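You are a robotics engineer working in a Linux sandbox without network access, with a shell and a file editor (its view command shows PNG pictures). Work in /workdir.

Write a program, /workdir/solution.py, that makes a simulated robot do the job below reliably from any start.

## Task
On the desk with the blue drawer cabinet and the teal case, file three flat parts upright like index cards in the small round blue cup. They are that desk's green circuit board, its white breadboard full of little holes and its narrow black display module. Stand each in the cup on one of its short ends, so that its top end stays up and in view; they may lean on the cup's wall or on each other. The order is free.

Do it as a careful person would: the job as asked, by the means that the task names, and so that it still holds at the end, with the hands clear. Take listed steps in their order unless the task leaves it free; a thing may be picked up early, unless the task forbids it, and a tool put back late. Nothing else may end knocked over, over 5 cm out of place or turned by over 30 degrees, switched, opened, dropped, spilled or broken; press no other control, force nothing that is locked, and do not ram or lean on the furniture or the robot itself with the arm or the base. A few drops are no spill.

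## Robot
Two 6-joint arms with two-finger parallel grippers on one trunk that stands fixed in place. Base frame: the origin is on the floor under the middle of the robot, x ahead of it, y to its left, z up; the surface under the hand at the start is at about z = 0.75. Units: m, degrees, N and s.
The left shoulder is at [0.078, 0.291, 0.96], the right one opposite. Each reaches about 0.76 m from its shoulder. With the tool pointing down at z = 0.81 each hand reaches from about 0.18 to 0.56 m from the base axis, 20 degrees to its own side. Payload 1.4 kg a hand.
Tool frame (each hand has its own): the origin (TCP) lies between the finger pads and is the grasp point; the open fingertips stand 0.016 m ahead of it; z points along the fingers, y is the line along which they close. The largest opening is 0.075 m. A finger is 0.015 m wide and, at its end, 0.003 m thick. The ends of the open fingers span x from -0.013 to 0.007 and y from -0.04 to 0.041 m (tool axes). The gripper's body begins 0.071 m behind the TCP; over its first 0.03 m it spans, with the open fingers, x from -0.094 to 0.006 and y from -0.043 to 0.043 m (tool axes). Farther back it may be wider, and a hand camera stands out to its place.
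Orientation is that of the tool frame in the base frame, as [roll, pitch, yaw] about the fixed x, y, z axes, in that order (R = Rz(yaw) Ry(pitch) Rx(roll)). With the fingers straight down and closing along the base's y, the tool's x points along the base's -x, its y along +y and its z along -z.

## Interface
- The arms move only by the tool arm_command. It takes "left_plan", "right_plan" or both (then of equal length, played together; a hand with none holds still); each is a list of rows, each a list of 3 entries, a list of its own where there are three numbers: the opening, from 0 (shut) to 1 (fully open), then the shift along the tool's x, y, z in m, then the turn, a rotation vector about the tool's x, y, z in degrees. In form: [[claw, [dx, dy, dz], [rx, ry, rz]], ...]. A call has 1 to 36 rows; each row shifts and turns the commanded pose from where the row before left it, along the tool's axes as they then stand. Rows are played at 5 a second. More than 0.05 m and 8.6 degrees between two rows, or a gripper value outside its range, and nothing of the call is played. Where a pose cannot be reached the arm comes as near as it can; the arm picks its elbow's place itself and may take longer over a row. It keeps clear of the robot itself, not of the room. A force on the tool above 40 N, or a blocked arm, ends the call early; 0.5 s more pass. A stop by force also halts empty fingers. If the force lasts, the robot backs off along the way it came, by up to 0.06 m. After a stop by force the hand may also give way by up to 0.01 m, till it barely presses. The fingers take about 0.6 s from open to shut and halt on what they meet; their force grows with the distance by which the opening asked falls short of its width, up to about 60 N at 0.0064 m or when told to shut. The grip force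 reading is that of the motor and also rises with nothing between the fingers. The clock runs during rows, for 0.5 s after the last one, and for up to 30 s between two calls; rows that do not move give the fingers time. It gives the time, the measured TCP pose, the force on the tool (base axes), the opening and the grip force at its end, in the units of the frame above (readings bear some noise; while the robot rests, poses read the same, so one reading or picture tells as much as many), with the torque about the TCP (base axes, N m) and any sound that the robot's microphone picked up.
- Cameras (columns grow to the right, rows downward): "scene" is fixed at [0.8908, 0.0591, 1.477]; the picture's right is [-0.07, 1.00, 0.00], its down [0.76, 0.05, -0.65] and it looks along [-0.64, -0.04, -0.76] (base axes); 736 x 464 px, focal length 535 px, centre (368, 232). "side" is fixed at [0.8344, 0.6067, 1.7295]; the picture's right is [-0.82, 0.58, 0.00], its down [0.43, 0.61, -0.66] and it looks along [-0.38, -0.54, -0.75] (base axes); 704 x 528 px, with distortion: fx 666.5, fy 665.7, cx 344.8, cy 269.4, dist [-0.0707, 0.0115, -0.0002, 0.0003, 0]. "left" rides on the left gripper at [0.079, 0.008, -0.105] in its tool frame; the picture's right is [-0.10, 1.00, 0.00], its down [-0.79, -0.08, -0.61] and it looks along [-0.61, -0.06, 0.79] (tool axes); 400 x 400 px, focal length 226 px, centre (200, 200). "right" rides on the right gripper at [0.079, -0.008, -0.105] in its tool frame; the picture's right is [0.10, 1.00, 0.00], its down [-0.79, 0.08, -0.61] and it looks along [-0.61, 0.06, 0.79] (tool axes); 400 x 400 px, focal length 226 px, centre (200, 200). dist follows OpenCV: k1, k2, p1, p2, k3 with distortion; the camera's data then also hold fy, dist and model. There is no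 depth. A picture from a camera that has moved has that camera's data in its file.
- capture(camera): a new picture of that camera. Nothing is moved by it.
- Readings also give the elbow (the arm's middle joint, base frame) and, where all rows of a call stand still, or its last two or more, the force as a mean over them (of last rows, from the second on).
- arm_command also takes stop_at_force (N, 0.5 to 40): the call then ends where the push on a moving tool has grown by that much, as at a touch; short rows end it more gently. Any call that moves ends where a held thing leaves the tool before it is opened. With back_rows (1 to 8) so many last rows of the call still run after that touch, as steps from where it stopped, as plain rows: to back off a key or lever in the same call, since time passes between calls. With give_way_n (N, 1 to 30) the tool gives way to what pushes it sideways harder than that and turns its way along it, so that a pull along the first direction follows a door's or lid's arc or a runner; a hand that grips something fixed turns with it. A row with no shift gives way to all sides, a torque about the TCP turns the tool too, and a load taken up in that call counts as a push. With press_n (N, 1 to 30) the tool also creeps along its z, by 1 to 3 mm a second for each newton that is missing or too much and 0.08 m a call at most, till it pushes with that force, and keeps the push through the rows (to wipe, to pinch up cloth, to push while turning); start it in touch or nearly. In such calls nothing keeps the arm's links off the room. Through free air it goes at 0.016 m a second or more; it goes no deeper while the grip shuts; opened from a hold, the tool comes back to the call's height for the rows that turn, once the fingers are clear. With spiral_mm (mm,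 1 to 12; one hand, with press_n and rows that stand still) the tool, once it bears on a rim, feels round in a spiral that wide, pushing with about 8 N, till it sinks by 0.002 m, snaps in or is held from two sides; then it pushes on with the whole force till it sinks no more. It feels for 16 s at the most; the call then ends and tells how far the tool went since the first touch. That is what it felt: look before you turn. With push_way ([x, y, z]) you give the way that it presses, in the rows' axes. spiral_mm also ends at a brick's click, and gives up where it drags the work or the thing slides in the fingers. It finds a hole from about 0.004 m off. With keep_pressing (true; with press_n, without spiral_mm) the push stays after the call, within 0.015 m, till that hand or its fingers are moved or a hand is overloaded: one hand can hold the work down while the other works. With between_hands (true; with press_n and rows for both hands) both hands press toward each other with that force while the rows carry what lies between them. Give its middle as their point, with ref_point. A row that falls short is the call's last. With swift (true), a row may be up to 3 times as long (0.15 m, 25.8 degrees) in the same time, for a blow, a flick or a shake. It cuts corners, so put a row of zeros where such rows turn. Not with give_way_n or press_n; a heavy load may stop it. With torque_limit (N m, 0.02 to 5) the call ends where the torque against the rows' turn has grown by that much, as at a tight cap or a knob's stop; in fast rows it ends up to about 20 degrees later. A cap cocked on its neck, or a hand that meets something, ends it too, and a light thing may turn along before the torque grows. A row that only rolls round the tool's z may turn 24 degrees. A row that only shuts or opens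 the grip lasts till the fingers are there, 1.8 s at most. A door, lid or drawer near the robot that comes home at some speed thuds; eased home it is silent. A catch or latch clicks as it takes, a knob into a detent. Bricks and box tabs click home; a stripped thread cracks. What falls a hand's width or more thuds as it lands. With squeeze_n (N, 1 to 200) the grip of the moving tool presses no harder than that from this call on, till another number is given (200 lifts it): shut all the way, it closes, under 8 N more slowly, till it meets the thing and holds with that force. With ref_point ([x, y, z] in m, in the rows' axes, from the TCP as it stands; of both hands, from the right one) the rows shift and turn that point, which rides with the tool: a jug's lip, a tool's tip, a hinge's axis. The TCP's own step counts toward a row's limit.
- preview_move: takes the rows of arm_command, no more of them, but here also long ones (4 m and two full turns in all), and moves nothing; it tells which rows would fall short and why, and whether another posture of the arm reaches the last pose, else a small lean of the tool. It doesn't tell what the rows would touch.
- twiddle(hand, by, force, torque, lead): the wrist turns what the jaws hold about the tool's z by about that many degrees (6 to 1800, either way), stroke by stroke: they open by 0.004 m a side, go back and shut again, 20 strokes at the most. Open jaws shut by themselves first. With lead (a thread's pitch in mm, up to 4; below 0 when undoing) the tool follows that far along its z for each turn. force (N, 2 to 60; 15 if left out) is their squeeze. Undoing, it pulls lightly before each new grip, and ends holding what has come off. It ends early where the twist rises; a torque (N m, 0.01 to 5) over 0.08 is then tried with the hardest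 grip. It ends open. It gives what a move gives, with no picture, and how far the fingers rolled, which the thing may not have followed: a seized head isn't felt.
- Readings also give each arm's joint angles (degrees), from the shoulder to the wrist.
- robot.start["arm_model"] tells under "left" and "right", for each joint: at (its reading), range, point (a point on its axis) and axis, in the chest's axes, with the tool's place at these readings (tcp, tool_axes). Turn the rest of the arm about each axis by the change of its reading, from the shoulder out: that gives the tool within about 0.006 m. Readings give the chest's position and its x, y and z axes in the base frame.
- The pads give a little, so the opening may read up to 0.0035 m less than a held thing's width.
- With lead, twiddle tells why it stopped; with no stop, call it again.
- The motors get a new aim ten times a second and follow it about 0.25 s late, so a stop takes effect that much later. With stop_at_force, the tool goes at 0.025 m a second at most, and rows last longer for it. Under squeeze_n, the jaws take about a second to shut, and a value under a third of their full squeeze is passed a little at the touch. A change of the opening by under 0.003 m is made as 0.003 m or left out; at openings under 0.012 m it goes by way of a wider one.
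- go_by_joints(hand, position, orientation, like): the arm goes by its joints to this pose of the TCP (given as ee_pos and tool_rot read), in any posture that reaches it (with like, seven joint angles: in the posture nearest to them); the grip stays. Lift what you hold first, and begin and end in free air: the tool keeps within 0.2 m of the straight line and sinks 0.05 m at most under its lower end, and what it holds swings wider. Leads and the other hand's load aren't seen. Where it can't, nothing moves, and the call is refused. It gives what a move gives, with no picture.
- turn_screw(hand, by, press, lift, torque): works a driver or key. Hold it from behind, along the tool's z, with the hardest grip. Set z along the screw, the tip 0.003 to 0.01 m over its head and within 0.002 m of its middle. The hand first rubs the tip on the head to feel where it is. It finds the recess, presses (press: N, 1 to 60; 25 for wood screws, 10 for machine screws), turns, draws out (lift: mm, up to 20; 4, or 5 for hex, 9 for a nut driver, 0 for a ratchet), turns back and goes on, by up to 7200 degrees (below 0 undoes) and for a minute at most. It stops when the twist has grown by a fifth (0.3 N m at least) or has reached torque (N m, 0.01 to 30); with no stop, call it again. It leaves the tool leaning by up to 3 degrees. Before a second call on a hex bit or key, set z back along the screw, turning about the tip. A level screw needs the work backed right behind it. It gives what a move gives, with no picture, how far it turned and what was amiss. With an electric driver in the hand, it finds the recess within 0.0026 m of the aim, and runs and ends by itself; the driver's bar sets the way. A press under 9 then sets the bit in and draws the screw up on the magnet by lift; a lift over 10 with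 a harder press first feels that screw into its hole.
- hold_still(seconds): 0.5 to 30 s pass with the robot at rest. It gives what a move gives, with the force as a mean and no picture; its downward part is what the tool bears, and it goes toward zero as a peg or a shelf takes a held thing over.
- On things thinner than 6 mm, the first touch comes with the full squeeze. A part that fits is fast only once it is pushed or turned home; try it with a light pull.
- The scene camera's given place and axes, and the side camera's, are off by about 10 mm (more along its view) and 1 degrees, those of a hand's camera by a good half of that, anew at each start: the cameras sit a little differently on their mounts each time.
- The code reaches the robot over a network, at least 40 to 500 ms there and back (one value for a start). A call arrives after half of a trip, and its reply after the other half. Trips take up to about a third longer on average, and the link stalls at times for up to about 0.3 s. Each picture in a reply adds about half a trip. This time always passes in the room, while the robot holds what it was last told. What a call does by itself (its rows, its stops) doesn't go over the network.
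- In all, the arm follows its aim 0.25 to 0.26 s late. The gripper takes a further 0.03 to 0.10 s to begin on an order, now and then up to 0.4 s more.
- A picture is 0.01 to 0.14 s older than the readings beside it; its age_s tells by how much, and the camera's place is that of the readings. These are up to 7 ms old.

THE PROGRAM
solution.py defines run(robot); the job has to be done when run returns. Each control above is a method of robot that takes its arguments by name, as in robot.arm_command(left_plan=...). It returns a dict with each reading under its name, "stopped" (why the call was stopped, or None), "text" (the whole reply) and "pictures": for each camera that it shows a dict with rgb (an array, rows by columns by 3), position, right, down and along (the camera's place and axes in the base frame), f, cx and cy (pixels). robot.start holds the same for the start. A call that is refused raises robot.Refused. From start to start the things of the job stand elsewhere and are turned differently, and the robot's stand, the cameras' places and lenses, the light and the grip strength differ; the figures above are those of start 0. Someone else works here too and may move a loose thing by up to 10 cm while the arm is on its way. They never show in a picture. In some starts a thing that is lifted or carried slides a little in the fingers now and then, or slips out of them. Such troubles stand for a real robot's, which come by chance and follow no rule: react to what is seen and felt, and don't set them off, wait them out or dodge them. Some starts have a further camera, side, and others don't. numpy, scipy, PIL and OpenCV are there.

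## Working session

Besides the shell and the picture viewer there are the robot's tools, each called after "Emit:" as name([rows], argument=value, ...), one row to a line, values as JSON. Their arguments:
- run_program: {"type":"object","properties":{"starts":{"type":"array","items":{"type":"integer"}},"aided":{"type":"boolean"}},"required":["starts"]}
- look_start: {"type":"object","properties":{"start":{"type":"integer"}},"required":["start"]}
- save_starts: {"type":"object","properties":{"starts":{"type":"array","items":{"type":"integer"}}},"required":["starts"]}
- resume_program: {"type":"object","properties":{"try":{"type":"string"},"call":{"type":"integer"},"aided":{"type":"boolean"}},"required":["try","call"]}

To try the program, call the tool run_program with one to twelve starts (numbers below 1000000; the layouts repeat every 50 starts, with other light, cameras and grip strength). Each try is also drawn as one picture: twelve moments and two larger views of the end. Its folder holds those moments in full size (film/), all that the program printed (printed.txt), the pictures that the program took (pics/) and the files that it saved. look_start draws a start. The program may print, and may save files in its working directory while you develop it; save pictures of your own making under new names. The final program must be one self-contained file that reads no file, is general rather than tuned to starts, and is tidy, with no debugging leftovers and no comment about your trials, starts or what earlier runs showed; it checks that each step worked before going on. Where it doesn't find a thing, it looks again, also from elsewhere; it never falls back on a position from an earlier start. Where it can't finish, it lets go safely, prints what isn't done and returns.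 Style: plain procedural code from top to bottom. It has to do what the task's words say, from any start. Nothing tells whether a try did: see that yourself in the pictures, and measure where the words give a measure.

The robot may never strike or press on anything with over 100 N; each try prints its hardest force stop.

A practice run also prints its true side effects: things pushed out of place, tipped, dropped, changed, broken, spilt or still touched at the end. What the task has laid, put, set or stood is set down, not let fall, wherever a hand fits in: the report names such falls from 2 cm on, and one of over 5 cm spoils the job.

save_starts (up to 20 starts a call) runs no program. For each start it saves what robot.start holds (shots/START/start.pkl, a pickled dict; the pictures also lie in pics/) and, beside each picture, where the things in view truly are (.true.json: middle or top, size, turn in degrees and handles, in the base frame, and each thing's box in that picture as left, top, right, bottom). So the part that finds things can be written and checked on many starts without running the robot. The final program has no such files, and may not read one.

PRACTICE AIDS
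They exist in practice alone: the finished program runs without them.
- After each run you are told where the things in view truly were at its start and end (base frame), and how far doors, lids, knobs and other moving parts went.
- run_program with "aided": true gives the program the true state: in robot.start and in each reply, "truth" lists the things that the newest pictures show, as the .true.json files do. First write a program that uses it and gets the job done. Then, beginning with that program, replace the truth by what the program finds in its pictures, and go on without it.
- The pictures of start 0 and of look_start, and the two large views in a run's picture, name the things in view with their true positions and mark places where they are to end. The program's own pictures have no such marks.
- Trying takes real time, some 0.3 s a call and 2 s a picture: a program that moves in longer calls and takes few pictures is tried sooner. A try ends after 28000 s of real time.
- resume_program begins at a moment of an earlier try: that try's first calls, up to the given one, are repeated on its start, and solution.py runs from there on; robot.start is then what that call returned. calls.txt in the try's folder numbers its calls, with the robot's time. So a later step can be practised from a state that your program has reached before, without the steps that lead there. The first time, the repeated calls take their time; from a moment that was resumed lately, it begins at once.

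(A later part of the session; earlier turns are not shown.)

```bash
cd /workdir; cat > summ.py <<'E'
import pickle, json, glob, os, sys
import numpy as np
for i in sorted(int(d) for d in os.listdir('shots')):
    s=pickle.load(open(f'shots/{i}/start.pkl','rb'))
    th={}
    for f in glob.glob(f'shots/{i}/pics/*.true.json'):
        for t in json.load(open(f))['things']:
            th[(t['name'],tuple(t.get('centre',t.get('top'))))]=t
    print(i, list(s['pictures']), s['left_ee_pos'], s['right_ee_pos'], s['chest position'], s['pictures']['scene']['position'], s['pictures']['scene']['f'], s['pictures']['scene']['rgb'].shape,s['pictures']['left']['f'])
    for (n,c),t in sorted(th.items()):
        if n in('breadboard','controller board','display module','sorting cup','spare cup','quadcopter propeller'):
            print('    ',n,c,t.get('size'),t.get('yaw'),t.get('foot_top_z'))
E
python3 summ.py
```

```text
0 ['scene', 'right', 'left', 'side'] [0.293, 0.1615, 1.0172] [0.3618, -0.1558, 0.9457] [-0.0001, -0.0001, 0.9601] [0.8908 0.0591 1.477 ] 535.0 (464, 736, 3) 226.4
     breadboard (0.348, -0.161, 0.754) [0.084, 0.055, 0.009] -42.0 [0.75, 0.759]
     controller board (0.46, -0.334, 0.755) [0.07, 0.046, 0.01] 170.0 [0.75, 0.76]
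     controller board (0.475, 0.031, 0.755) [0.07, 0.046, 0.01] 172.0 [0.75, 0.76]
     display module (0.576, 0.048, 0.755) [0.08, 0.036, 0.01] -173.0 [0.75, 0.76]
     quadcopter propeller (0.525, 0.375, 1.052) None None None
     sorting cup (0.55, 0.162, 0.78) [0.08, 0.078, 0.06] -6.0 [0.75, 0.81]
     spare cup (0.55, 0.162, 0.754) [0.049, 0.049] -6.0 None
1 ['scene', 'right', 'left', 'side'] [0.3645, 0.1489, 0.9455] [0.3075, -0.5487, 0.9483] [0.0001, 0.0, 0.9602] [ 0.8666 -0.5432  1.5416] 544.3 (464, 736, 3) 226.4
     breadboard (0.625, -0.246, 0.754) [0.084, 0.055, 0.009] 155.0 [0.75, 0.759]
     controller board (0.536, -0.144, 0.755) [0.07, 0.046, 0.01] -162.0 [0.75, 0.76]
     display module (0.721, 0.083, 0.755) [0.08, 0.036, 0.01] 38.0 [0.75, 0.76]
     quadcopter propeller (0.318, 0.424, 1.052) None None None
     sorting cup (0.486, 0.1, 0.78) [0.08, 0.078, 0.06] 172.0 [0.75, 0.81]
2 ['scene', 'right', 'left', 'side'] [0.3544, 0.1719, 0.9456] [0.3649, -0.1468, 0.9456] [-0.0, -0.0001, 0.9601] [0.9361 0.1204 1.2794] 637.4 (464, 736, 3) 226.4
     breadboard (0.355, -0.082, 0.754) [0.084, 0.055, 0.009] -20.0 [0.75, 0.759]
     controller board (0.341, 0.048, 0.755) [0.07, 0.046, 0.01] 30.0 [0.75, 0.76]
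     controller board (0.46, -0.334, 0.755) [0.07, 0.046, 0.01] 170.0 [0.75, 0.76]
     display module (0.483, -0.149, 0.755) [0.08, 0.036, 0.01] 19.0 [0.75, 0.76]
     quadcopter propeller (0.525, 0.375, 1.052) None None None
     sorting cup (0.407, 0.176, 0.78) [0.08, 0.078, 0.06] 30.0 [0.75, 0.81]
     spare cup (0.407, 0.176, 0.754) [0.049, 0.049] 30.0 None
3 ['scene', 'right', 'left', 'side'] [0.2733, -0.008, 0.9468] [0.3263, -0.392, 0.9456] [-0.0001, -0.0001, 0.9598] [ 0.7919 -0.4073  1.4543] 637.4 (464, 736, 3) 226.4
     breadboard (0.329, -0.33, 0.754) [0.084, 0.055, 0.009] 134.0 [0.75, 0.759]
     controller board (0.316, -0.051, 0.755) [0.07, 0.046, 0.01] -108.0 [0.75, 0.76]
     controller board (0.46, -0.384, 0.755) [0.07, 0.046, 0.01] 170.0 [0.75, 0.76]
     display module (0.366, -0.18, 0.755) [0.08, 0.036, 0.01] 115.0 [0.75, 0.76]
     quadcopter propeller (0.525, 0.325, 1.052) None None None
     sorting cup (0.5, -0.076, 0.78) [0.08, 0.078, 0.06] -114.0 [0.75, 0.81]
     spare cup (0.5, -0.076, 0.754) [0.049, 0.049] -114.0 None
4 ['scene', 'right', 'left', 'side'] [0.2953, 0.1569, 0.9959] [0.3007, -0.1431, 0.9817] [0.0, -0.0, 0.9599] [ 0.9506 -0.1647  1.3617] 557.5 (464, 736, 3) 226.4
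     breadboard (0.388, -0.098, 0.754) [0.084, 0.055, 0.009] -177.0 [0.75, 0.759]
     controller board (0.408, 0.085, 0.755) [0.07, 0.046, 0.01] -151.0 [0.75, 0.76]
     controller board (0.46, -0.334, 0.755) [0.07, 0.046, 0.01] 170.0 [0.75, 0.76]
     display module (0.606, -0.111, 0.755) [0.08, 0.036, 0.01] 94.0 [0.75, 0.76]
     quadcopter propeller (0.525, 0.375, 1.052) None None None
     sorting cup (0.52, 0.146, 0.78) [0.08, 0.078, 0.06] -117.0 [0.75, 0.81]
     spare cup (0.52, 0.146, 0.754) [0.049, 0.049] -117.0 None
5 ['scene', 'right', 'left', 'side'] [0.3652, 0.1469, 0.9463] [0.2628, -0.4609, 0.9638] [0.0, -0.0, 0.96] [0.862  0.2169 1.5059] 607.4 (464, 736, 3) 226.4
     breadboard (0.52, -0.14, 0.754) [0.084, 0.055, 0.009] 154.0 [0.75, 0.759]
     controller board (0.577, -0.054, 0.755) [0.07, 0.046, 0.01] -178.0 [0.75, 0.76]
     display module (0.62, 0.053, 0.755) [0.08, 0.036, 0.01] 178.0 [0.75, 0.76]
     quadcopter propeller (0.318, 0.424, 1.052) None None None
     sorting cup (0.459, 0.154, 0.78) [0.08, 0.078, 0.06] -32.0 [0.75, 0.81]
     spare cup (0.459, 0.154, 0.754) [0.049, 0.049] -32.0 None
6 ['scene', 'right', 'left', 'side'] [0.299, 0.1502, 1.0241] [0.2683, -0.4593, 1.0084] [0.0001, 0.0, 0.9599] [0.6031 0.4245 1.4956] 619.9 (464, 736, 3) 226.4
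     breadboard (0.487, -0.141, 0.754) [0.084, 0.055, 0.009] 76.0 [0.75, 0.759]
     controller board (0.46, -0.334, 0.755) [0.07, 0.046, 0.01] 170.0 [0.75, 0.76]
     controller board (0.599, 0.093, 0.755) [0.07, 0.046, 0.01] 56.0 [0.75, 0.76]
     display module (0.58, -0.064, 0.755) [0.08, 0.036, 0.01] 155.0 [0.75, 0.76]
     quadcopter propeller (0.525, 0.375, 1.052) None None None
     sorting cup (0.492, 0.174, 0.78) [0.08, 0.078, 0.06] 88.0 [0.75, 0.81]
     spare cup (0.492, 0.174, 0.754) [0.049, 0.049] 88.0 None
7 ['scene', 'right', 'left', 'side'] [0.3148, 0.1067, 0.9787] [0.294, -0.1578, 1.0048] [0.0, 0.0, 0.96] [1.0159 0.6604 2.034 ] 637.4 (464, 736, 3) 226.4
     breadboard (0.316, -0.19, 0.754) [0.084, 0.055, 0.009] 76.0 [0.75, 0.759]
     controller board (0.257, 0.104, 0.755) [0.07, 0.046, 0.01] 13.0 [0.75, 0.76]
     controller board (0.41, -0.334, 0.755) [0.07, 0.046, 0.01] 170.0 [0.75, 0.76]
     display module (0.369, 0.021, 0.755) [0.08, 0.036, 0.01] 77.0 [0.75, 0.76]
     quadcopter propeller (0.475, 0.375, 1.052) None None None
     sorting cup (0.493, 0.059, 0.78) [0.08, 0.078, 0.06] 101.0 [0.75, 0.81]
     spare cup (0.493, 0.059, 0.754) [0.049, 0.049] 101.0 None
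8 ['scene', 'right', 'left', 'side'] [0.3084, 0.1271, 0.9668] [0.3105, -0.1185, 0.9457] [0.0, 0.0, 0.9601] [0.5201 0.5698 1.2574] 637.4 (464, 736, 3) 226.4
     breadboard (0.326, -0.12, 0.754) [0.084, 0.055, 0.009] -7.0 [0.75, 0.759]
     controller board (0.273, 0.054, 0.755) [0.07, 0.046, 0.01] -35.0 [0.75, 0.76]
     controller board (0.41, -0.334, 0.755) [0.07, 0.046, 0.01] 170.0 [0.75, 0.76]
     display module (0.4, 0.002, 0.755) [0.08, 0.036, 0.01] -23.0 [0.75, 0.76]
     quadcopter propeller (0.475, 0.375, 1.052) None None None
     sorting cup (0.276, 0.171, 0.78) [0.08, 0.078, 0.06] 85.0 [0.75, 0.81]
     spare cup (0.276, 0.171, 0.754) [0.049, 0.049] 85.0 None
9 ['scene', 'right', 'left', 'side'] [0.2705, 0.0435, 1.0016] [0.3905, -0.2589, 0.9451] [-0.0001, -0.0001, 0.9602] [0.8681 0.1793 1.3452] 570.7 (464, 736, 3) 226.4
     breadboard (0.329, -0.183, 0.754) [0.084, 0.055, 0.009] 178.0 [0.75, 0.759]
     controller board (0.358, -0.087, 0.755) [0.07, 0.046, 0.01] 137.0 [0.75, 0.76]
     controller board (0.41, -0.334, 0.755) [0.07, 0.046, 0.01] 170.0 [0.75, 0.76]
     display module (0.543, -0.086, 0.755) [0.08, 0.036, 0.01] 17.0 [0.75, 0.76]
     quadcopter propeller (0.475, 0.375, 1.052) None None None
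     sorting cup (0.493, 0.024, 0.78) [0.08, 0.078, 0.06] -159.0 [0.75, 0.81]
     spare cup (0.493, 0.024, 0.754) [0.049, 0.049] -159.0 None
10 ['scene', 'right', 'left', 'side'] [0.317, 0.101, 0.9462] [0.3358, -0.2052, 0.9714] [-0.0, -0.0001, 0.96] [1.052  0.115  1.3791] 561.5 (464, 736, 3) 226.4
     breadboard (0.549, -0.166, 0.754) [0.084, 0.055, 0.009] -74.0 [0.75, 0.759]
     controller board (0.413, 0.05, 0.755) [0.07, 0.046, 0.01] -109.0 [0.75, 0.76]
     controller board (0.46, -0.334, 0.755) [0.07, 0.046, 0.01] 170.0 [0.75, 0.76]
     display module (0.503, -0.062, 0.755) [0.08, 0.036, 0.01] -4.0 [0.75, 0.76]
     quadcopter propeller (0.525, 0.375, 1.052) None None None
     sorting cup (0.681, 0.046, 0.78) [0.08, 0.078, 0.06] -141.0 [0.75, 0.81]
     spare cup (0.681, 0.046, 0.754) [0.049, 0.049] -141.0 None
11 ['scene', 'right', 'left', 'side'] [0.3577, 0.2271, 0.9462] [0.3028, -0.1397, 0.9725] [0.0, 0.0001, 0.9599] [ 0.9362 -0.1962  1.4467] 556.6 (464, 736, 3) 226.4
     breadboard (0.396, -0.074, 0.754) [0.084, 0.055, 0.009] 144.0 [0.75, 0.759]
     controller board (0.46, -0.334, 0.755) [0.07, 0.046, 0.01] 170.0 [0.75, 0.76]
     controller board (0.504, 0.019, 0.755) [0.07, 0.046, 0.01] 82.0 [0.75, 0.76]
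     display module (0.68, 0.043, 0.755) [0.08, 0.036, 0.01] 140.0 [0.75, 0.76]
     quadcopter propeller (0.525, 0.375, 1.052) None None None
     sorting cup (0.505, 0.158, 0.78) [0.08, 0.078, 0.06] -10.0 [0.75, 0.81]
     spare cup (0.505, 0.158, 0.754) [0.049, 0.049] -10.0 None
12 ['scene', 'right', 'left', 'side'] [0.2609, 0.0738, 0.9935] [0.2538, -0.4757, 0.9736] [-0.0, -0.0001, 0.96] [0.3674 0.4546 1.506 ] 637.4 (464, 736, 3) 226.4
     breadboard (0.525, -0.189, 0.754) [0.084, 0.055, 0.009] 167.0 [0.75, 0.759]
     controller board (0.51, -0.384, 0.755) [0.07, 0.046, 0.01] 170.0 [0.75, 0.76]
     controller board (0.624, 0.025, 0.755) [0.07, 0.046, 0.01] -162.0 [0.75, 0.76]
     display module (0.637, -0.112, 0.755) [0.08, 0.036, 0.01] -101.0 [0.75, 0.76]
     quadcopter propeller (0.575, 0.325, 1.052) None None None
     spare cup (0.672, 0.127, 0.754) [0.049, 0.049] -17.0 None
13 ['scene', 'right', 'left', 'side'] [0.3117, 0.1182, 0.9458] [0.3059, -0.1358, 1.0127] [0.0002, 0.0, 0.9598] [ 0.8509 -0.0379  1.8062] 637.4 (464, 736, 3) 226.4
     breadboard (0.269, -0.116, 0.754) [0.084, 0.055, 0.009] 104.0 [0.75, 0.759]
     controller board (0.283, -0.001, 0.755) [0.07, 0.046, 0.01] 172.0 [0.75, 0.76]
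     controller board (0.46, -0.334, 0.755) [0.07, 0.046, 0.01] 170.0 [0.75, 0.76]
     display module (0.385, -0.164, 0.755) [0.08, 0.036, 0.01] 147.0 [0.75, 0.76]
     quadcopter propeller (0.525, 0.375, 1.052) None None None
     sorting cup (0.344, 0.163, 0.78) [0.08, 0.078, 0.06] 40.0 [0.75, 0.81]
     spare cup (0.344, 0.163, 0.754) [0.049, 0.049] 40.0 None
14 ['scene', 'right', 'left', 'side'] [0.3549, 0.1715, 0.9457] [0.2651, -0.0598, 0.9767] [-0.0002, -0.0, 0.96] [ 0.8241 -0.3401  1.744 ] 637.4 (464, 736, 3) 226.4
     breadboard (0.288, -0.144, 0.754) [0.084, 0.055, 0.009] -20.0 [0.75, 0.759]
     controller board (0.234, 0.017, 0.755) [0.07, 0.046, 0.01] -50.0 [0.75, 0.76]
     controller board (0.41, -0.334, 0.755) [0.07, 0.046, 0.01] 170.0 [0.75, 0.76]
     display module (0.349, 0.053, 0.755) [0.08, 0.036, 0.01] 41.0 [0.75, 0.76]
     quadcopter propeller (0.475, 0.375, 1.052) None None None
     sorting cup (0.337, 0.181, 0.78) [0.08, 0.078, 0.06] -109.0 [0.75, 0.81]
     spare cup (0.337, 0.181, 0.754) [0.049, 0.049] -109.0 None
15 ['scene', 'right', 'left', 'side'] [0.3214, 0.0941, 0.9457] [0.3365, -0.2061, 0.9709] [0.0001, -0.0001, 0.96] [0.8055 0.3249 1.4408] 630.7 (464, 736, 3) 226.4
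     breadboard (0.474, -0.138, 0.754) [0.084, 0.055, 0.009] 168.0 [0.75, 0.759]
     controller board (0.379, 0.018, 0.755) [0.07, 0.046, 0.01] 9.0 [0.75, 0.76]
     controller board (0.46, -0.334, 0.755) [0.07, 0.046, 0.01] 170.0 [0.75, 0.76]
     display module (0.558, -0.174, 0.755) [0.08, 0.036, 0.01] -83.0 [0.75, 0.76]
     quadcopter propeller (0.525, 0.375, 1.052) None None None
     sorting cup (0.431, 0.189, 0.78) [0.08, 0.078, 0.06] -150.0 [0.75, 0.81]
     spare cup (0.431, 0.189, 0.754) [0.049, 0.049] -150.0 None
16 ['scene', 'right', 'left', 'side'] [0.2683, 0.0469, 0.946] [0.2895, -0.1647, 1.017] [0.0, -0.0, 0.96] [0.7587 0.0083 1.5141] 580.5 (464, 736, 3) 226.4
     breadboard (0.369, -0.214, 0.754) [0.084, 0.055, 0.009] 49.0 [0.75, 0.759]
     controller board (0.373, -0.031, 0.755) [0.07, 0.046, 0.01] -148.0 [0.75, 0.76]
     controller board (0.41, -0.334, 0.755) [0.07, 0.046, 0.01] 170.0 [0.75, 0.76]
     display module (0.513, -0.158, 0.755) [0.08, 0.036, 0.01] -108.0 [0.75, 0.76]
     quadcopter propeller (0.475, 0.375, 1.052) None None None
     sorting cup (0.493, 0.048, 0.78) [0.08, 0.078, 0.06] 115.0 [0.75, 0.81]
     spare cup (0.493, 0.048, 0.754) [0.049, 0.049] 115.0 None
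17 ['scene', 'right', 'left', 'side'] [0.3028, 0.141, 0.992] [0.3573, -0.1674, 0.9458] [-0.0, -0.0001, 0.96] [0.8263 0.4024 1.2658] 596.7 (464, 736, 3) 226.4
     breadboard (0.435, -0.133, 0.754) [0.084, 0.055, 0.009] 0.0 [0.75, 0.759]
     controller board (0.46, -0.334, 0.755) [0.07, 0.046, 0.01] 170.0 [0.75, 0.76]
     controller board (0.464, 0.066, 0.755) [0.07, 0.046, 0.01] 31.0 [0.75, 0.76]
     display module (0.343, -0.147, 0.755) [0.08, 0.036, 0.01] -92.0 [0.75, 0.76]
     quadcopter propeller (0.525, 0.375, 1.052) None None None
     sorting cup (0.407, 0.195, 0.78) [0.08, 0.078, 0.06] -135.0 [0.75, 0.81]
     spare cup (0.407, 0.195, 0.754) [0.049, 0.049] -135.0 None
18 ['scene', 'right', 'left', 'side'] [0.2643, 0.0661, 1.0096] [0.3033, -0.1358, 1.0014] [0.0001, -0.0, 0.9601] [0.6709 0.0567 1.5376] 621.7 (464, 736, 3) 226.4
     breadboard (0.316, -0.231, 0.754) [0.084, 0.055, 0.009] -67.0 [0.75, 0.759]
     controller board (0.288, -0.036, 0.755) [0.07, 0.046, 0.01] 37.0 [0.75, 0.76]
     controller board (0.46, -0.334, 0.755) [0.07, 0.046, 0.01] 170.0 [0.75, 0.76]
     display module (0.397, -0.01, 0.755) [0.08, 0.036, 0.01] -34.0 [0.75, 0.76]
     quadcopter propeller (0.525, 0.375, 1.052) None None None
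     sorting cup (0.331, 0.182, 0.78) [0.08, 0.078, 0.06] 40.0 [0.75, 0.81]
     spare cup (0.331, 0.182, 0.754) [0.049, 0.049] 40.0 None
19 ['scene', 'right', 'left', 'side'] [0.3612, 0.1574, 0.946] [0.3125, -0.1148, 0.9756] [-0.0001, 0.0001, 0.96] [0.985  0.1799 1.3165] 622.8 (464, 736, 3) 226.4
     breadboard (0.44, -0.079, 0.754) [0.084, 0.055, 0.009] -22.0 [0.75, 0.759]
     controller board (0.394, 0.039, 0.755) [0.07, 0.046, 0.01] 114.0 [0.75, 0.76]
     controller board (0.46, -0.334, 0.755) [0.07, 0.046, 0.01] 170.0 [0.75, 0.76]
     display module (0.567, -0.111, 0.755) [0.08, 0.036, 0.01] -168.0 [0.75, 0.76]
     quadcopter propeller (0.525, 0.375, 1.052) None None None
     sorting cup (0.514, 0.169, 0.78) [0.08, 0.078, 0.06] 29.0 [0.75, 0.81]
     spare cup (0.514, 0.169, 0.754) [0.049, 0.049] 29.0 None
20 ['scene', 'right', 'left', 'side'] [0.2602, 0.0782, 0.9914] [0.3373, -0.2032, 0.9456] [-0.0001, 0.0001, 0.96] [ 1.0477 -0.3126  1.3912] 635.6 (464, 736, 3) 226.4
     breadboard (0.554, -0.203, 0.754) [0.084, 0.055, 0.009] 146.0 [0.75, 0.759]
     controller board (0.468, 0.044, 0.755) [0.07, 0.046, 0.01] 33.0 [0.75, 0.76]
     controller board (0.51, -0.384, 0.755) [0.07, 0.046, 0.01] 170.0 [0.75, 0.76]
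     display module (0.734, -0.025, 0.755) [0.08, 0.036, 0.01] -76.0 [0.75, 0.76]
     quadcopter propeller (0.575, 0.325, 1.052) None None None
     sorting cup (0.646, -0.009, 0.78) [0.08, 0.078, 0.06] -8.0 [0.75, 0.81]
     spare cup (0.646, -0.009, 0.754) [0.049, 0.049] -8.0 None
21 ['scene', 'right', 'left', 'side'] [0.3202, 0.0913, 0.9452] [0.3093, -0.1221, 0.9777] [0.0001, 0.0001, 0.96] [0.7065 0.6289 1.6963] 637.4 (464, 736, 3) 226.4
     breadboard (0.363, -0.2, 0.754) [0.084, 0.055, 0.009] 140.0 [0.75, 0.759]
     controller board (0.373, 0.05, 0.755) [0.07, 0.046, 0.01] 58.0 [0.75, 0.76]
     controller board (0.46, -0.334, 0.755) [0.07, 0.046, 0.01] 170.0 [0.75, 0.76]
     display module (0.467, -0.12, 0.755) [0.08, 0.036, 0.01] -76.0 [0.75, 0.76]
     quadcopter propeller (0.525, 0.375, 1.052) None None None
     sorting cup (0.331, 0.172, 0.78) [0.08, 0.078, 0.06] -54.0 [0.75, 0.81]
     spare cup (0.331, 0.172, 0.754) [0.049, 0.049] -54.0 None
22 ['scene', 'right', 'left', 'side'] [0.353, 0.1761, 0.9459] [0.3257, -0.0778, 0.9459] [0.0002, 0.0, 0.9599] [ 0.8729 -0.1385  1.4043] 542.8 (464, 736, 3) 226.4
     breadboard (0.376, -0.006, 0.754) [0.084, 0.055, 0.009] 47.0 [0.75, 0.759]
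     controller board (0.373, 0.153, 0.755) [0.07, 0.046, 0.01] -137.0 [0.75, 0.76]
     controller board (0.41, -0.334, 0.755) [0.07, 0.046, 0.01] 170.0 [0.75, 0.76]
     display module (0.562, -0.079, 0.755) [0.08, 0.036, 0.01] -112.0 [0.75, 0.76]
     quadcopter propeller (0.475, 0.375, 1.052) None None None
     sorting cup (0.5, 0.157, 0.78) [0.08, 0.078, 0.06] 58.0 [0.75, 0.81]
     spare cup (0.5, 0.157, 0.754) [0.049, 0.049] 58.0 None
23 ['scene', 'right', 'left', 'side'] [0.3428, 0.1961, 0.9686] [0.365, -0.1473, 0.9456] [-0.0001, -0.0001, 0.96] [ 1.3585 -0.1356  1.5556] 637.4 (464, 736, 3) 226.4
     breadboard (0.658, -0.093, 0.754) [0.084, 0.055, 0.009] 99.0 [0.75, 0.759]
     controller board (0.519, 0.001, 0.755) [0.07, 0.046, 0.01] 28.0 [0.75, 0.76]
     display module (0.594, 0.074, 0.755) [0.08, 0.036, 0.01] 162.0 [0.75, 0.76]
     quadcopter propeller (0.318, 0.424, 1.052) None None None
     sorting cup (0.419, 0.083, 0.78) [0.08, 0.078, 0.06] -56.0 [0.75, 0.81]
     spare cup (0.419, 0.083, 0.754) [0.049, 0.049] -56.0 None
24 ['scene', 'right', 'left', 'side'] [0.3195, 0.0935, 0.946] [0.3143, -0.5358, 0.9454] [0.0001, -0.0, 0.96] [ 0.7547 -0.4012  1.5765] 588.4 (464, 736, 3) 226.4
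     breadboard (0.471, -0.199, 0.754) [0.084, 0.055, 0.009] 84.0 [0.75, 0.759]
     controller board (0.251, -0.019, 0.755) [0.07, 0.046, 0.01] -50.0 [0.75, 0.76]
     controller board (0.41, -0.384, 0.755) [0.07, 0.046, 0.01] 170.0 [0.75, 0.76]
     display module (0.533, 0.0, 0.755) [0.08, 0.036, 0.01] 74.0 [0.75, 0.76]
     quadcopter propeller (0.475, 0.325, 1.052) None None None
     sorting cup (0.322, 0.133, 0.78) [0.08, 0.078, 0.06] -98.0 [0.75, 0.81]
     spare cup (0.322, 0.133, 0.754) [0.049, 0.049] -98.0 None
25 ['scene', 'right', 'left', 'side'] [0.3038, 0.1346, 0.9769] [0.2523, -0.4768, 1.0119] [0.0001, 0.0001, 0.96] [0.7301 0.4294 1.4464] 634.0 (464, 736, 3) 226.4
     breadboard (0.506, -0.205, 0.754) [0.084, 0.055, 0.009] 158.0 [0.75, 0.759]
     controller board (0.41, -0.384, 0.755) [0.07, 0.046, 0.01] 170.0 [0.75, 0.76]
     controller board (0.433, -0.031, 0.755) [0.07, 0.046, 0.01] 96.0 [0.75, 0.76]
     display module (0.625, -0.02, 0.755) [0.08, 0.036, 0.01] -158.0 [0.75, 0.76]
     quadcopter propeller (0.475, 0.325, 1.052) None None None
     sorting cup (0.398, 0.131, 0.78) [0.08, 0.078, 0.06] -42.0 [0.75, 0.81]
     spare cup (0.398, 0.131, 0.754) [0.049, 0.049] -42.0 None
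26 ['scene', 'right', 'left', 'side'] [0.3025, 0.1391, 0.973] [0.3158, -0.1052, 0.9803] [-0.0002, -0.0001, 0.9598] [0.9378 0.2531 1.2988] 586.7 (464, 736, 3) 226.4
     breadboard (0.425, -0.092, 0.754) [0.084, 0.055, 0.009] 152.0 [0.75, 0.759]
     controller board (0.336, 0.01, 0.755) [0.07, 0.046, 0.01] -129.0 [0.75, 0.76]
     controller board (0.41, -0.334, 0.755) [0.07, 0.046, 0.01] 170.0 [0.75, 0.76]
     display module (0.547, -0.025, 0.755) [0.08, 0.036, 0.01] -127.0 [0.75, 0.76]
     quadcopter propeller (0.475, 0.375, 1.052) None None None
     sorting cup (0.547, 0.087, 0.78) [0.08, 0.078, 0.06] -46.0 [0.75, 0.81]
     spare cup (0.547, 0.087, 0.754) [0.049, 0.049] -46.0 None
27 ['scene', 'right', 'left', 'side'] [0.314, 0.1119, 0.9932] [0.291, -0.1625, 0.9943] [-0.0001, -0.0, 0.9601] [0.7343 0.2864 1.3961] 620.7 (464, 736, 3) 226.4
     breadboard (0.298, -0.169, 0.754) [0.084, 0.055, 0.009] -99.0 [0.75, 0.759]
     controller board (0.341, -0.006, 0.755) [0.07, 0.046, 0.01] -119.0 [0.75, 0.76]
     controller board (0.46, -0.334, 0.755) [0.07, 0.046, 0.01] 170.0 [0.75, 0.76]
     display module (0.436, -0.066, 0.755) [0.08, 0.036, 0.01] -41.0 [0.75, 0.76]
     quadcopter propeller (0.525, 0.375, 1.052) None None None
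     sorting cup (0.307, 0.155, 0.78) [0.08, 0.078, 0.06] 117.0 [0.75, 0.81]
     spare cup (0.307, 0.155, 0.754) [0.049, 0.049] 117.0 None
28 ['scene', 'right', 'left', 'side'] [0.3136, 0.238, 0.9663] [0.2678, -0.0538, 0.9454] [0.0002, -0.0001, 0.9601] [ 0.8868 -0.1927  1.2878] 547.5 (464, 736, 3) 226.4
     breadboard (0.298, -0.026, 0.754) [0.084, 0.055, 0.009] -163.0 [0.75, 0.759]
     controller board (0.41, -0.334, 0.755) [0.07, 0.046, 0.01] 170.0 [0.75, 0.76]
     controller board (0.476, 0.152, 0.755) [0.07, 0.046, 0.01] 30.0 [0.75, 0.76]
     display module (0.49, -0.09, 0.755) [0.08, 0.036, 0.01] -40.0 [0.75, 0.76]
     quadcopter propeller (0.475, 0.375, 1.052) None None None
     sorting cup (0.33, 0.216, 0.78) [0.08, 0.078, 0.06] -167.0 [0.75, 0.81]
     spare cup (0.33, 0.216, 0.754) [0.049, 0.049] -167.0 None
29 ['scene', 'right', 'left', 'side'] [0.3357, 0.2061, 0.9784] [0.3105, -0.1199, 0.9738] [0.0001, 0.0, 0.9601] [1.0001 0.2562 1.2962] 575.0 (464, 736, 3) 226.4
     breadboard (0.598, -0.062, 0.754) [0.084, 0.055, 0.009] 131.0 [0.75, 0.759]
     controller board (0.521, 0.018, 0.755) [0.07, 0.046, 0.01] 126.0 [0.75, 0.76]
     display module (0.641, 0.062, 0.755) [0.08, 0.036, 0.01] -105.0 [0.75, 0.76]
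     quadcopter propeller (0.318, 0.424, 1.052) None None None
     sorting cup (0.455, 0.101, 0.78) [0.08, 0.078, 0.06] 38.0 [0.75, 0.81]
     spare cup (0.455, 0.101, 0.754) [0.049, 0.049] 38.0 None
30 ['scene', 'right', 'left', 'side'] [0.3127, 0.1109, 0.9459] [0.354, -0.1728, 0.9458] [-0.0001, -0.0002, 0.9601] [0.9169 0.2462 1.3454] 614.1 (464, 736, 3) 226.4
     breadboard (0.397, -0.091, 0.754) [0.084, 0.055, 0.009] 145.0 [0.75, 0.759]
     controller board (0.41, -0.334, 0.755) [0.07, 0.046, 0.01] 170.0 [0.75, 0.76]
     controller board (0.502, 0.026, 0.755) [0.07, 0.046, 0.01] -128.0 [0.75, 0.76]
     display module (0.549, -0.145, 0.755) [0.08, 0.036, 0.01] -70.0 [0.75, 0.76]
     quadcopter propeller (0.475, 0.375, 1.052) None None None
     sorting cup (0.468, 0.19, 0.78) [0.08, 0.078, 0.06] -174.0 [0.75, 0.81]
     spare cup (0.468, 0.19, 0.754) [0.049, 0.049] -174.0 None
31 ['scene', 'right', 'left', 'side'] [0.2713, 0.0364, 0.9461] [0.3318, -0.2128, 0.9456] [-0.0001, -0.0001, 0.9599] [ 0.9414 -0.1344  1.3156] 637.4 (464, 736, 3) 226.4
     breadboard (0.325, -0.262, 0.754) [0.084, 0.055, 0.009] 164.0 [0.75, 0.759]
     controller board (0.35, -0.111, 0.755) [0.07, 0.046, 0.01] 73.0 [0.75, 0.76]
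     controller board (0.46, -0.334, 0.755) [0.07, 0.046, 0.01] 170.0 [0.75, 0.76]
     display module (0.439, -0.143, 0.755) [0.08, 0.036, 0.01] 86.0 [0.75, 0.76]
     quadcopter propeller (0.525, 0.375, 1.052) None None None
     sorting cup (0.432, 0.159, 0.78) [0.08, 0.078, 0.06] 136.0 [0.75, 0.81]
     spare cup (0.432, 0.159, 0.754) [0.049, 0.049] 136.0 None
32 ['scene', 'right', 'left', 'side'] [0.3072, 0.1311, 1.0029] [0.2951, -0.1562, 1.0124] [0.0, -0.0, 0.9599] [0.892  0.2859 1.3765] 588.9 (464, 736, 3) 226.4
     breadboard (0.466, -0.112, 0.754) [0.084, 0.055, 0.009] 77.0 [0.75, 0.759]
     controller board (0.41, -0.384, 0.755) [0.07, 0.046, 0.01] 170.0 [0.75, 0.76]
     controller board (0.625, -0.011, 0.755) [0.07, 0.046, 0.01] 6.0 [0.75, 0.76]
     display module (0.57, -0.093, 0.755) [0.08, 0.036, 0.01] 46.0 [0.75, 0.76]
     quadcopter propeller (0.475, 0.325, 1.052) None None None
     sorting cup (0.54, 0.094, 0.78) [0.08, 0.078, 0.06] 26.0 [0.75, 0.81]
     spare cup (0.54, 0.094, 0.754) [0.049, 0.049] 26.0 None
33 ['scene', 'right', 'left', 'side'] [0.2666, 0.0647, 0.9968] [0.324, -0.2208, 0.9451] [0.0, 0.0, 0.9599] [ 0.9691 -0.4331  1.3186] 637.4 (464, 736, 3) 226.4
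     breadboard (0.561, -0.197, 0.754) [0.084, 0.055, 0.009] -155.0 [0.75, 0.759]
     controller board (0.51, -0.384, 0.755) [0.07, 0.046, 0.01] 170.0 [0.75, 0.76]
     controller board (0.625, 0.002, 0.755) [0.07, 0.046, 0.01] 136.0 [0.75, 0.76]
     display module (0.656, -0.078, 0.755) [0.08, 0.036, 0.01] 177.0 [0.75, 0.76]
     quadcopter propeller (0.575, 0.325, 1.052) None None None
     sorting cup (0.517, 0.048, 0.78) [0.08, 0.078, 0.06] 113.0 [0.75, 0.81]
     spare cup (0.517, 0.048, 0.754) [0.049, 0.049] 113.0 None
34 ['scene', 'right', 'left', 'side'] [0.3117, 0.116, 0.9459] [0.3791, -0.1953, 0.9455] [0.0001, -0.0001, 0.96] [0.3721 0.3925 1.4733] 630.6 (464, 736, 3) 226.4
     breadboard (0.691, -0.192, 0.754) [0.084, 0.055, 0.009] 146.0 [0.75, 0.759]
     controller board (0.51, -0.384, 0.755) [0.07, 0.046, 0.01] 170.0 [0.75, 0.76]
     controller board (0.535, 0.082, 0.755) [0.07, 0.046, 0.01] -127.0 [0.75, 0.76]
     display module (0.657, -0.099, 0.755) [0.08, 0.036, 0.01] -169.0 [0.75, 0.76]
     quadcopter propeller (0.575, 0.325, 1.052) None None None
     sorting cup (0.694, -0.004, 0.78) [0.08, 0.078, 0.06] -44.0 [0.75, 0.81]
     spare cup (0.694, -0.004, 0.754) [0.049, 0.049] -44.0 None
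35 ['scene', 'right', 'left', 'side'] [0.3084, 0.1274, 0.9895] [0.3185, -0.5319, 0.9472] [-0.0001, -0.0002, 0.9601] [ 0.9254 -0.2545  1.5456] 558.6 (464, 736, 3) 226.4
     breadboard (0.601, -0.167, 0.754) [0.084, 0.055, 0.009] -95.0 [0.75, 0.759]
     controller board (0.525, -0.033, 0.755) [0.07, 0.046, 0.01] 92.0 [0.75, 0.76]
     display module (0.619, 0.039, 0.755) [0.08, 0.036, 0.01] -12.0 [0.75, 0.76]
     quadcopter propeller (0.318, 0.424, 1.052) None None None
     sorting cup (0.426, 0.088, 0.78) [0.08, 0.078, 0.06] 131.0 [0.75, 0.81]
     spare cup (0.426, 0.088, 0.754) [0.049, 0.049] 131.0 None
36 ['scene', 'right', 'left', 'side'] [0.3143, 0.2392, 0.9449] [0.3137, -0.111, 0.9458] [-0.0001, -0.0002, 0.96] [0.7298 0.1903 1.4462] 576.2 (464, 736, 3) 226.4
     breadboard (0.265, -0.072, 0.754) [0.084, 0.055, 0.009] -94.0 [0.75, 0.759]
     controller board (0.275, 0.127, 0.755) [0.07, 0.046, 0.01] -57.0 [0.75, 0.76]
     controller board (0.46, -0.334, 0.755) [0.07, 0.046, 0.01] 170.0 [0.75, 0.76]
     display module (0.432, -0.021, 0.755) [0.08, 0.036, 0.01] -63.0 [0.75, 0.76]
     quadcopter propeller (0.525, 0.375, 1.052) None None None
     sorting cup (0.376, 0.163, 0.78) [0.08, 0.078, 0.06] -83.0 [0.75, 0.81]
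     spare cup (0.376, 0.163, 0.754) [0.049, 0.049] -83.0 None
37 ['scene', 'right', 'left', 'side'] [0.2674, 0.0483, 0.9462] [0.3433, -0.1968, 0.9758] [-0.0, 0.0, 0.9599] [1.0039 0.3105 1.2893] 631.0 (464, 736, 3) 226.4
     breadboard (0.483, -0.216, 0.754) [0.084, 0.055, 0.009] -103.0 [0.75, 0.759]
     controller board (0.636, -0.099, 0.755) [0.07, 0.046, 0.01] 166.0 [0.75, 0.76]
     controller board (0.66, -0.334, 0.755) [0.07, 0.046, 0.01] 170.0 [0.75, 0.76]
     display module (0.663, -0.217, 0.755) [0.08, 0.036, 0.01] 22.0 [0.75, 0.76]
     sorting cup (0.56, 0.1, 0.78) [0.08, 0.078, 0.06] -47.0 [0.75, 0.81]
     spare cup (0.56, 0.1, 0.754) [0.049, 0.049] -47.0 None
38 ['scene', 'right', 'left', 'side'] [0.3446, 0.1962, 0.9462] [0.3032, -0.1363, 0.9938] [-0.0, 0.0, 0.9601] [ 0.7915 -0.093   1.4412] 608.3 (464, 736, 3) 226.4
     breadboard (0.411, -0.14, 0.754) [0.084, 0.055, 0.009] 165.0 [0.75, 0.759]
     controller board (0.29, -0.013, 0.755) [0.07, 0.046, 0.01] -84.0 [0.75, 0.76]
     controller board (0.46, -0.334, 0.755) [0.07, 0.046, 0.01] 170.0 [0.75, 0.76]
     display module (0.411, 0.045, 0.755) [0.08, 0.036, 0.01] 23.0 [0.75, 0.76]
     quadcopter propeller (0.525, 0.375, 1.052) None None None
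     sorting cup (0.41, 0.195, 0.78) [0.08, 0.078, 0.06] 128.0 [0.75, 0.81]
     spare cup (0.41, 0.195, 0.754) [0.049, 0.049] 128.0 None
39 ['scene', 'right', 'left', 'side'] [0.2629, 0.0697, 1.0029] [0.2447, -0.4844, 0.9875] [0.0, 0.0001, 0.9601] [ 0.9301 -0.0344  1.5196] 637.4 (464, 736, 3) 226.4
     breadboard (0.468, -0.205, 0.754) [0.084, 0.055, 0.009] 53.0 [0.75, 0.759]
     controller board (0.443, -0.055, 0.755) [0.07, 0.046, 0.01] 174.0 [0.75, 0.76]
     controller board (0.46, -0.334, 0.755) [0.07, 0.046, 0.01] 170.0 [0.75, 0.76]
     display module (0.532, -0.07, 0.755) [0.08, 0.036, 0.01] -50.0 [0.75, 0.76]
     sorting cup (0.489, 0.127, 0.78) [0.08, 0.078, 0.06] -31.0 [0.75, 0.81]
     spare cup (0.489, 0.127, 0.754) [0.049, 0.049] -31.0 None
```

```bash
cd /workdir; mkdir -p v; cat > mont.py <<'E'
import sys, cv2, numpy as np, pickle
def montage(ims, cols, w=None):
    if w: ims=[cv2.resize(i,(w,int(i.shape[0]*w/i.shape[1])),interpolation=cv2.INTER_AREA if w<i.shape[1] else cv2.INTER_CUBIC) for i in ims]
    H=max(i.shape[0] for i in ims); W=max(i.shape[1] for i in ims)
    rows=(len(ims)+cols-1)//cols
    M=np.zeros((rows*H,cols*W,3),np.uint8)
    for k,i in enumerate(ims):
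        M[(k//cols)*H:(k//cols)*H+i.shape[0],(k%cols)*W:(k%cols)*W+i.shape[1]]=i
    return M
if __name__=='__main__':
    cam=sys.argv[1]; a,b=int(sys.argv[2]),int(sys.argv[3])
    ims=[]
    for i in range(a,b):
        s=pickle.load(open(f'shots/{i}/start.pkl','rb'))
        im=s['pictures'][cam]['rgb'][:,:,::-1].copy()
        cv2.putText(im,str(i),(5,25),0,0.9,(0,255,255),2)
        ims.append(im)
    cv2.imwrite(f'v/m_{cam}_{a}.png',montage(ims,int(sys.argv[4]),int(sys.argv[5])))
E
python3 mont.py scene 0 12 3 640; python3 mont.py scene 12 24 3 640;  python3 mont.py side 0 12 4 480
```

```text
(no output)
```

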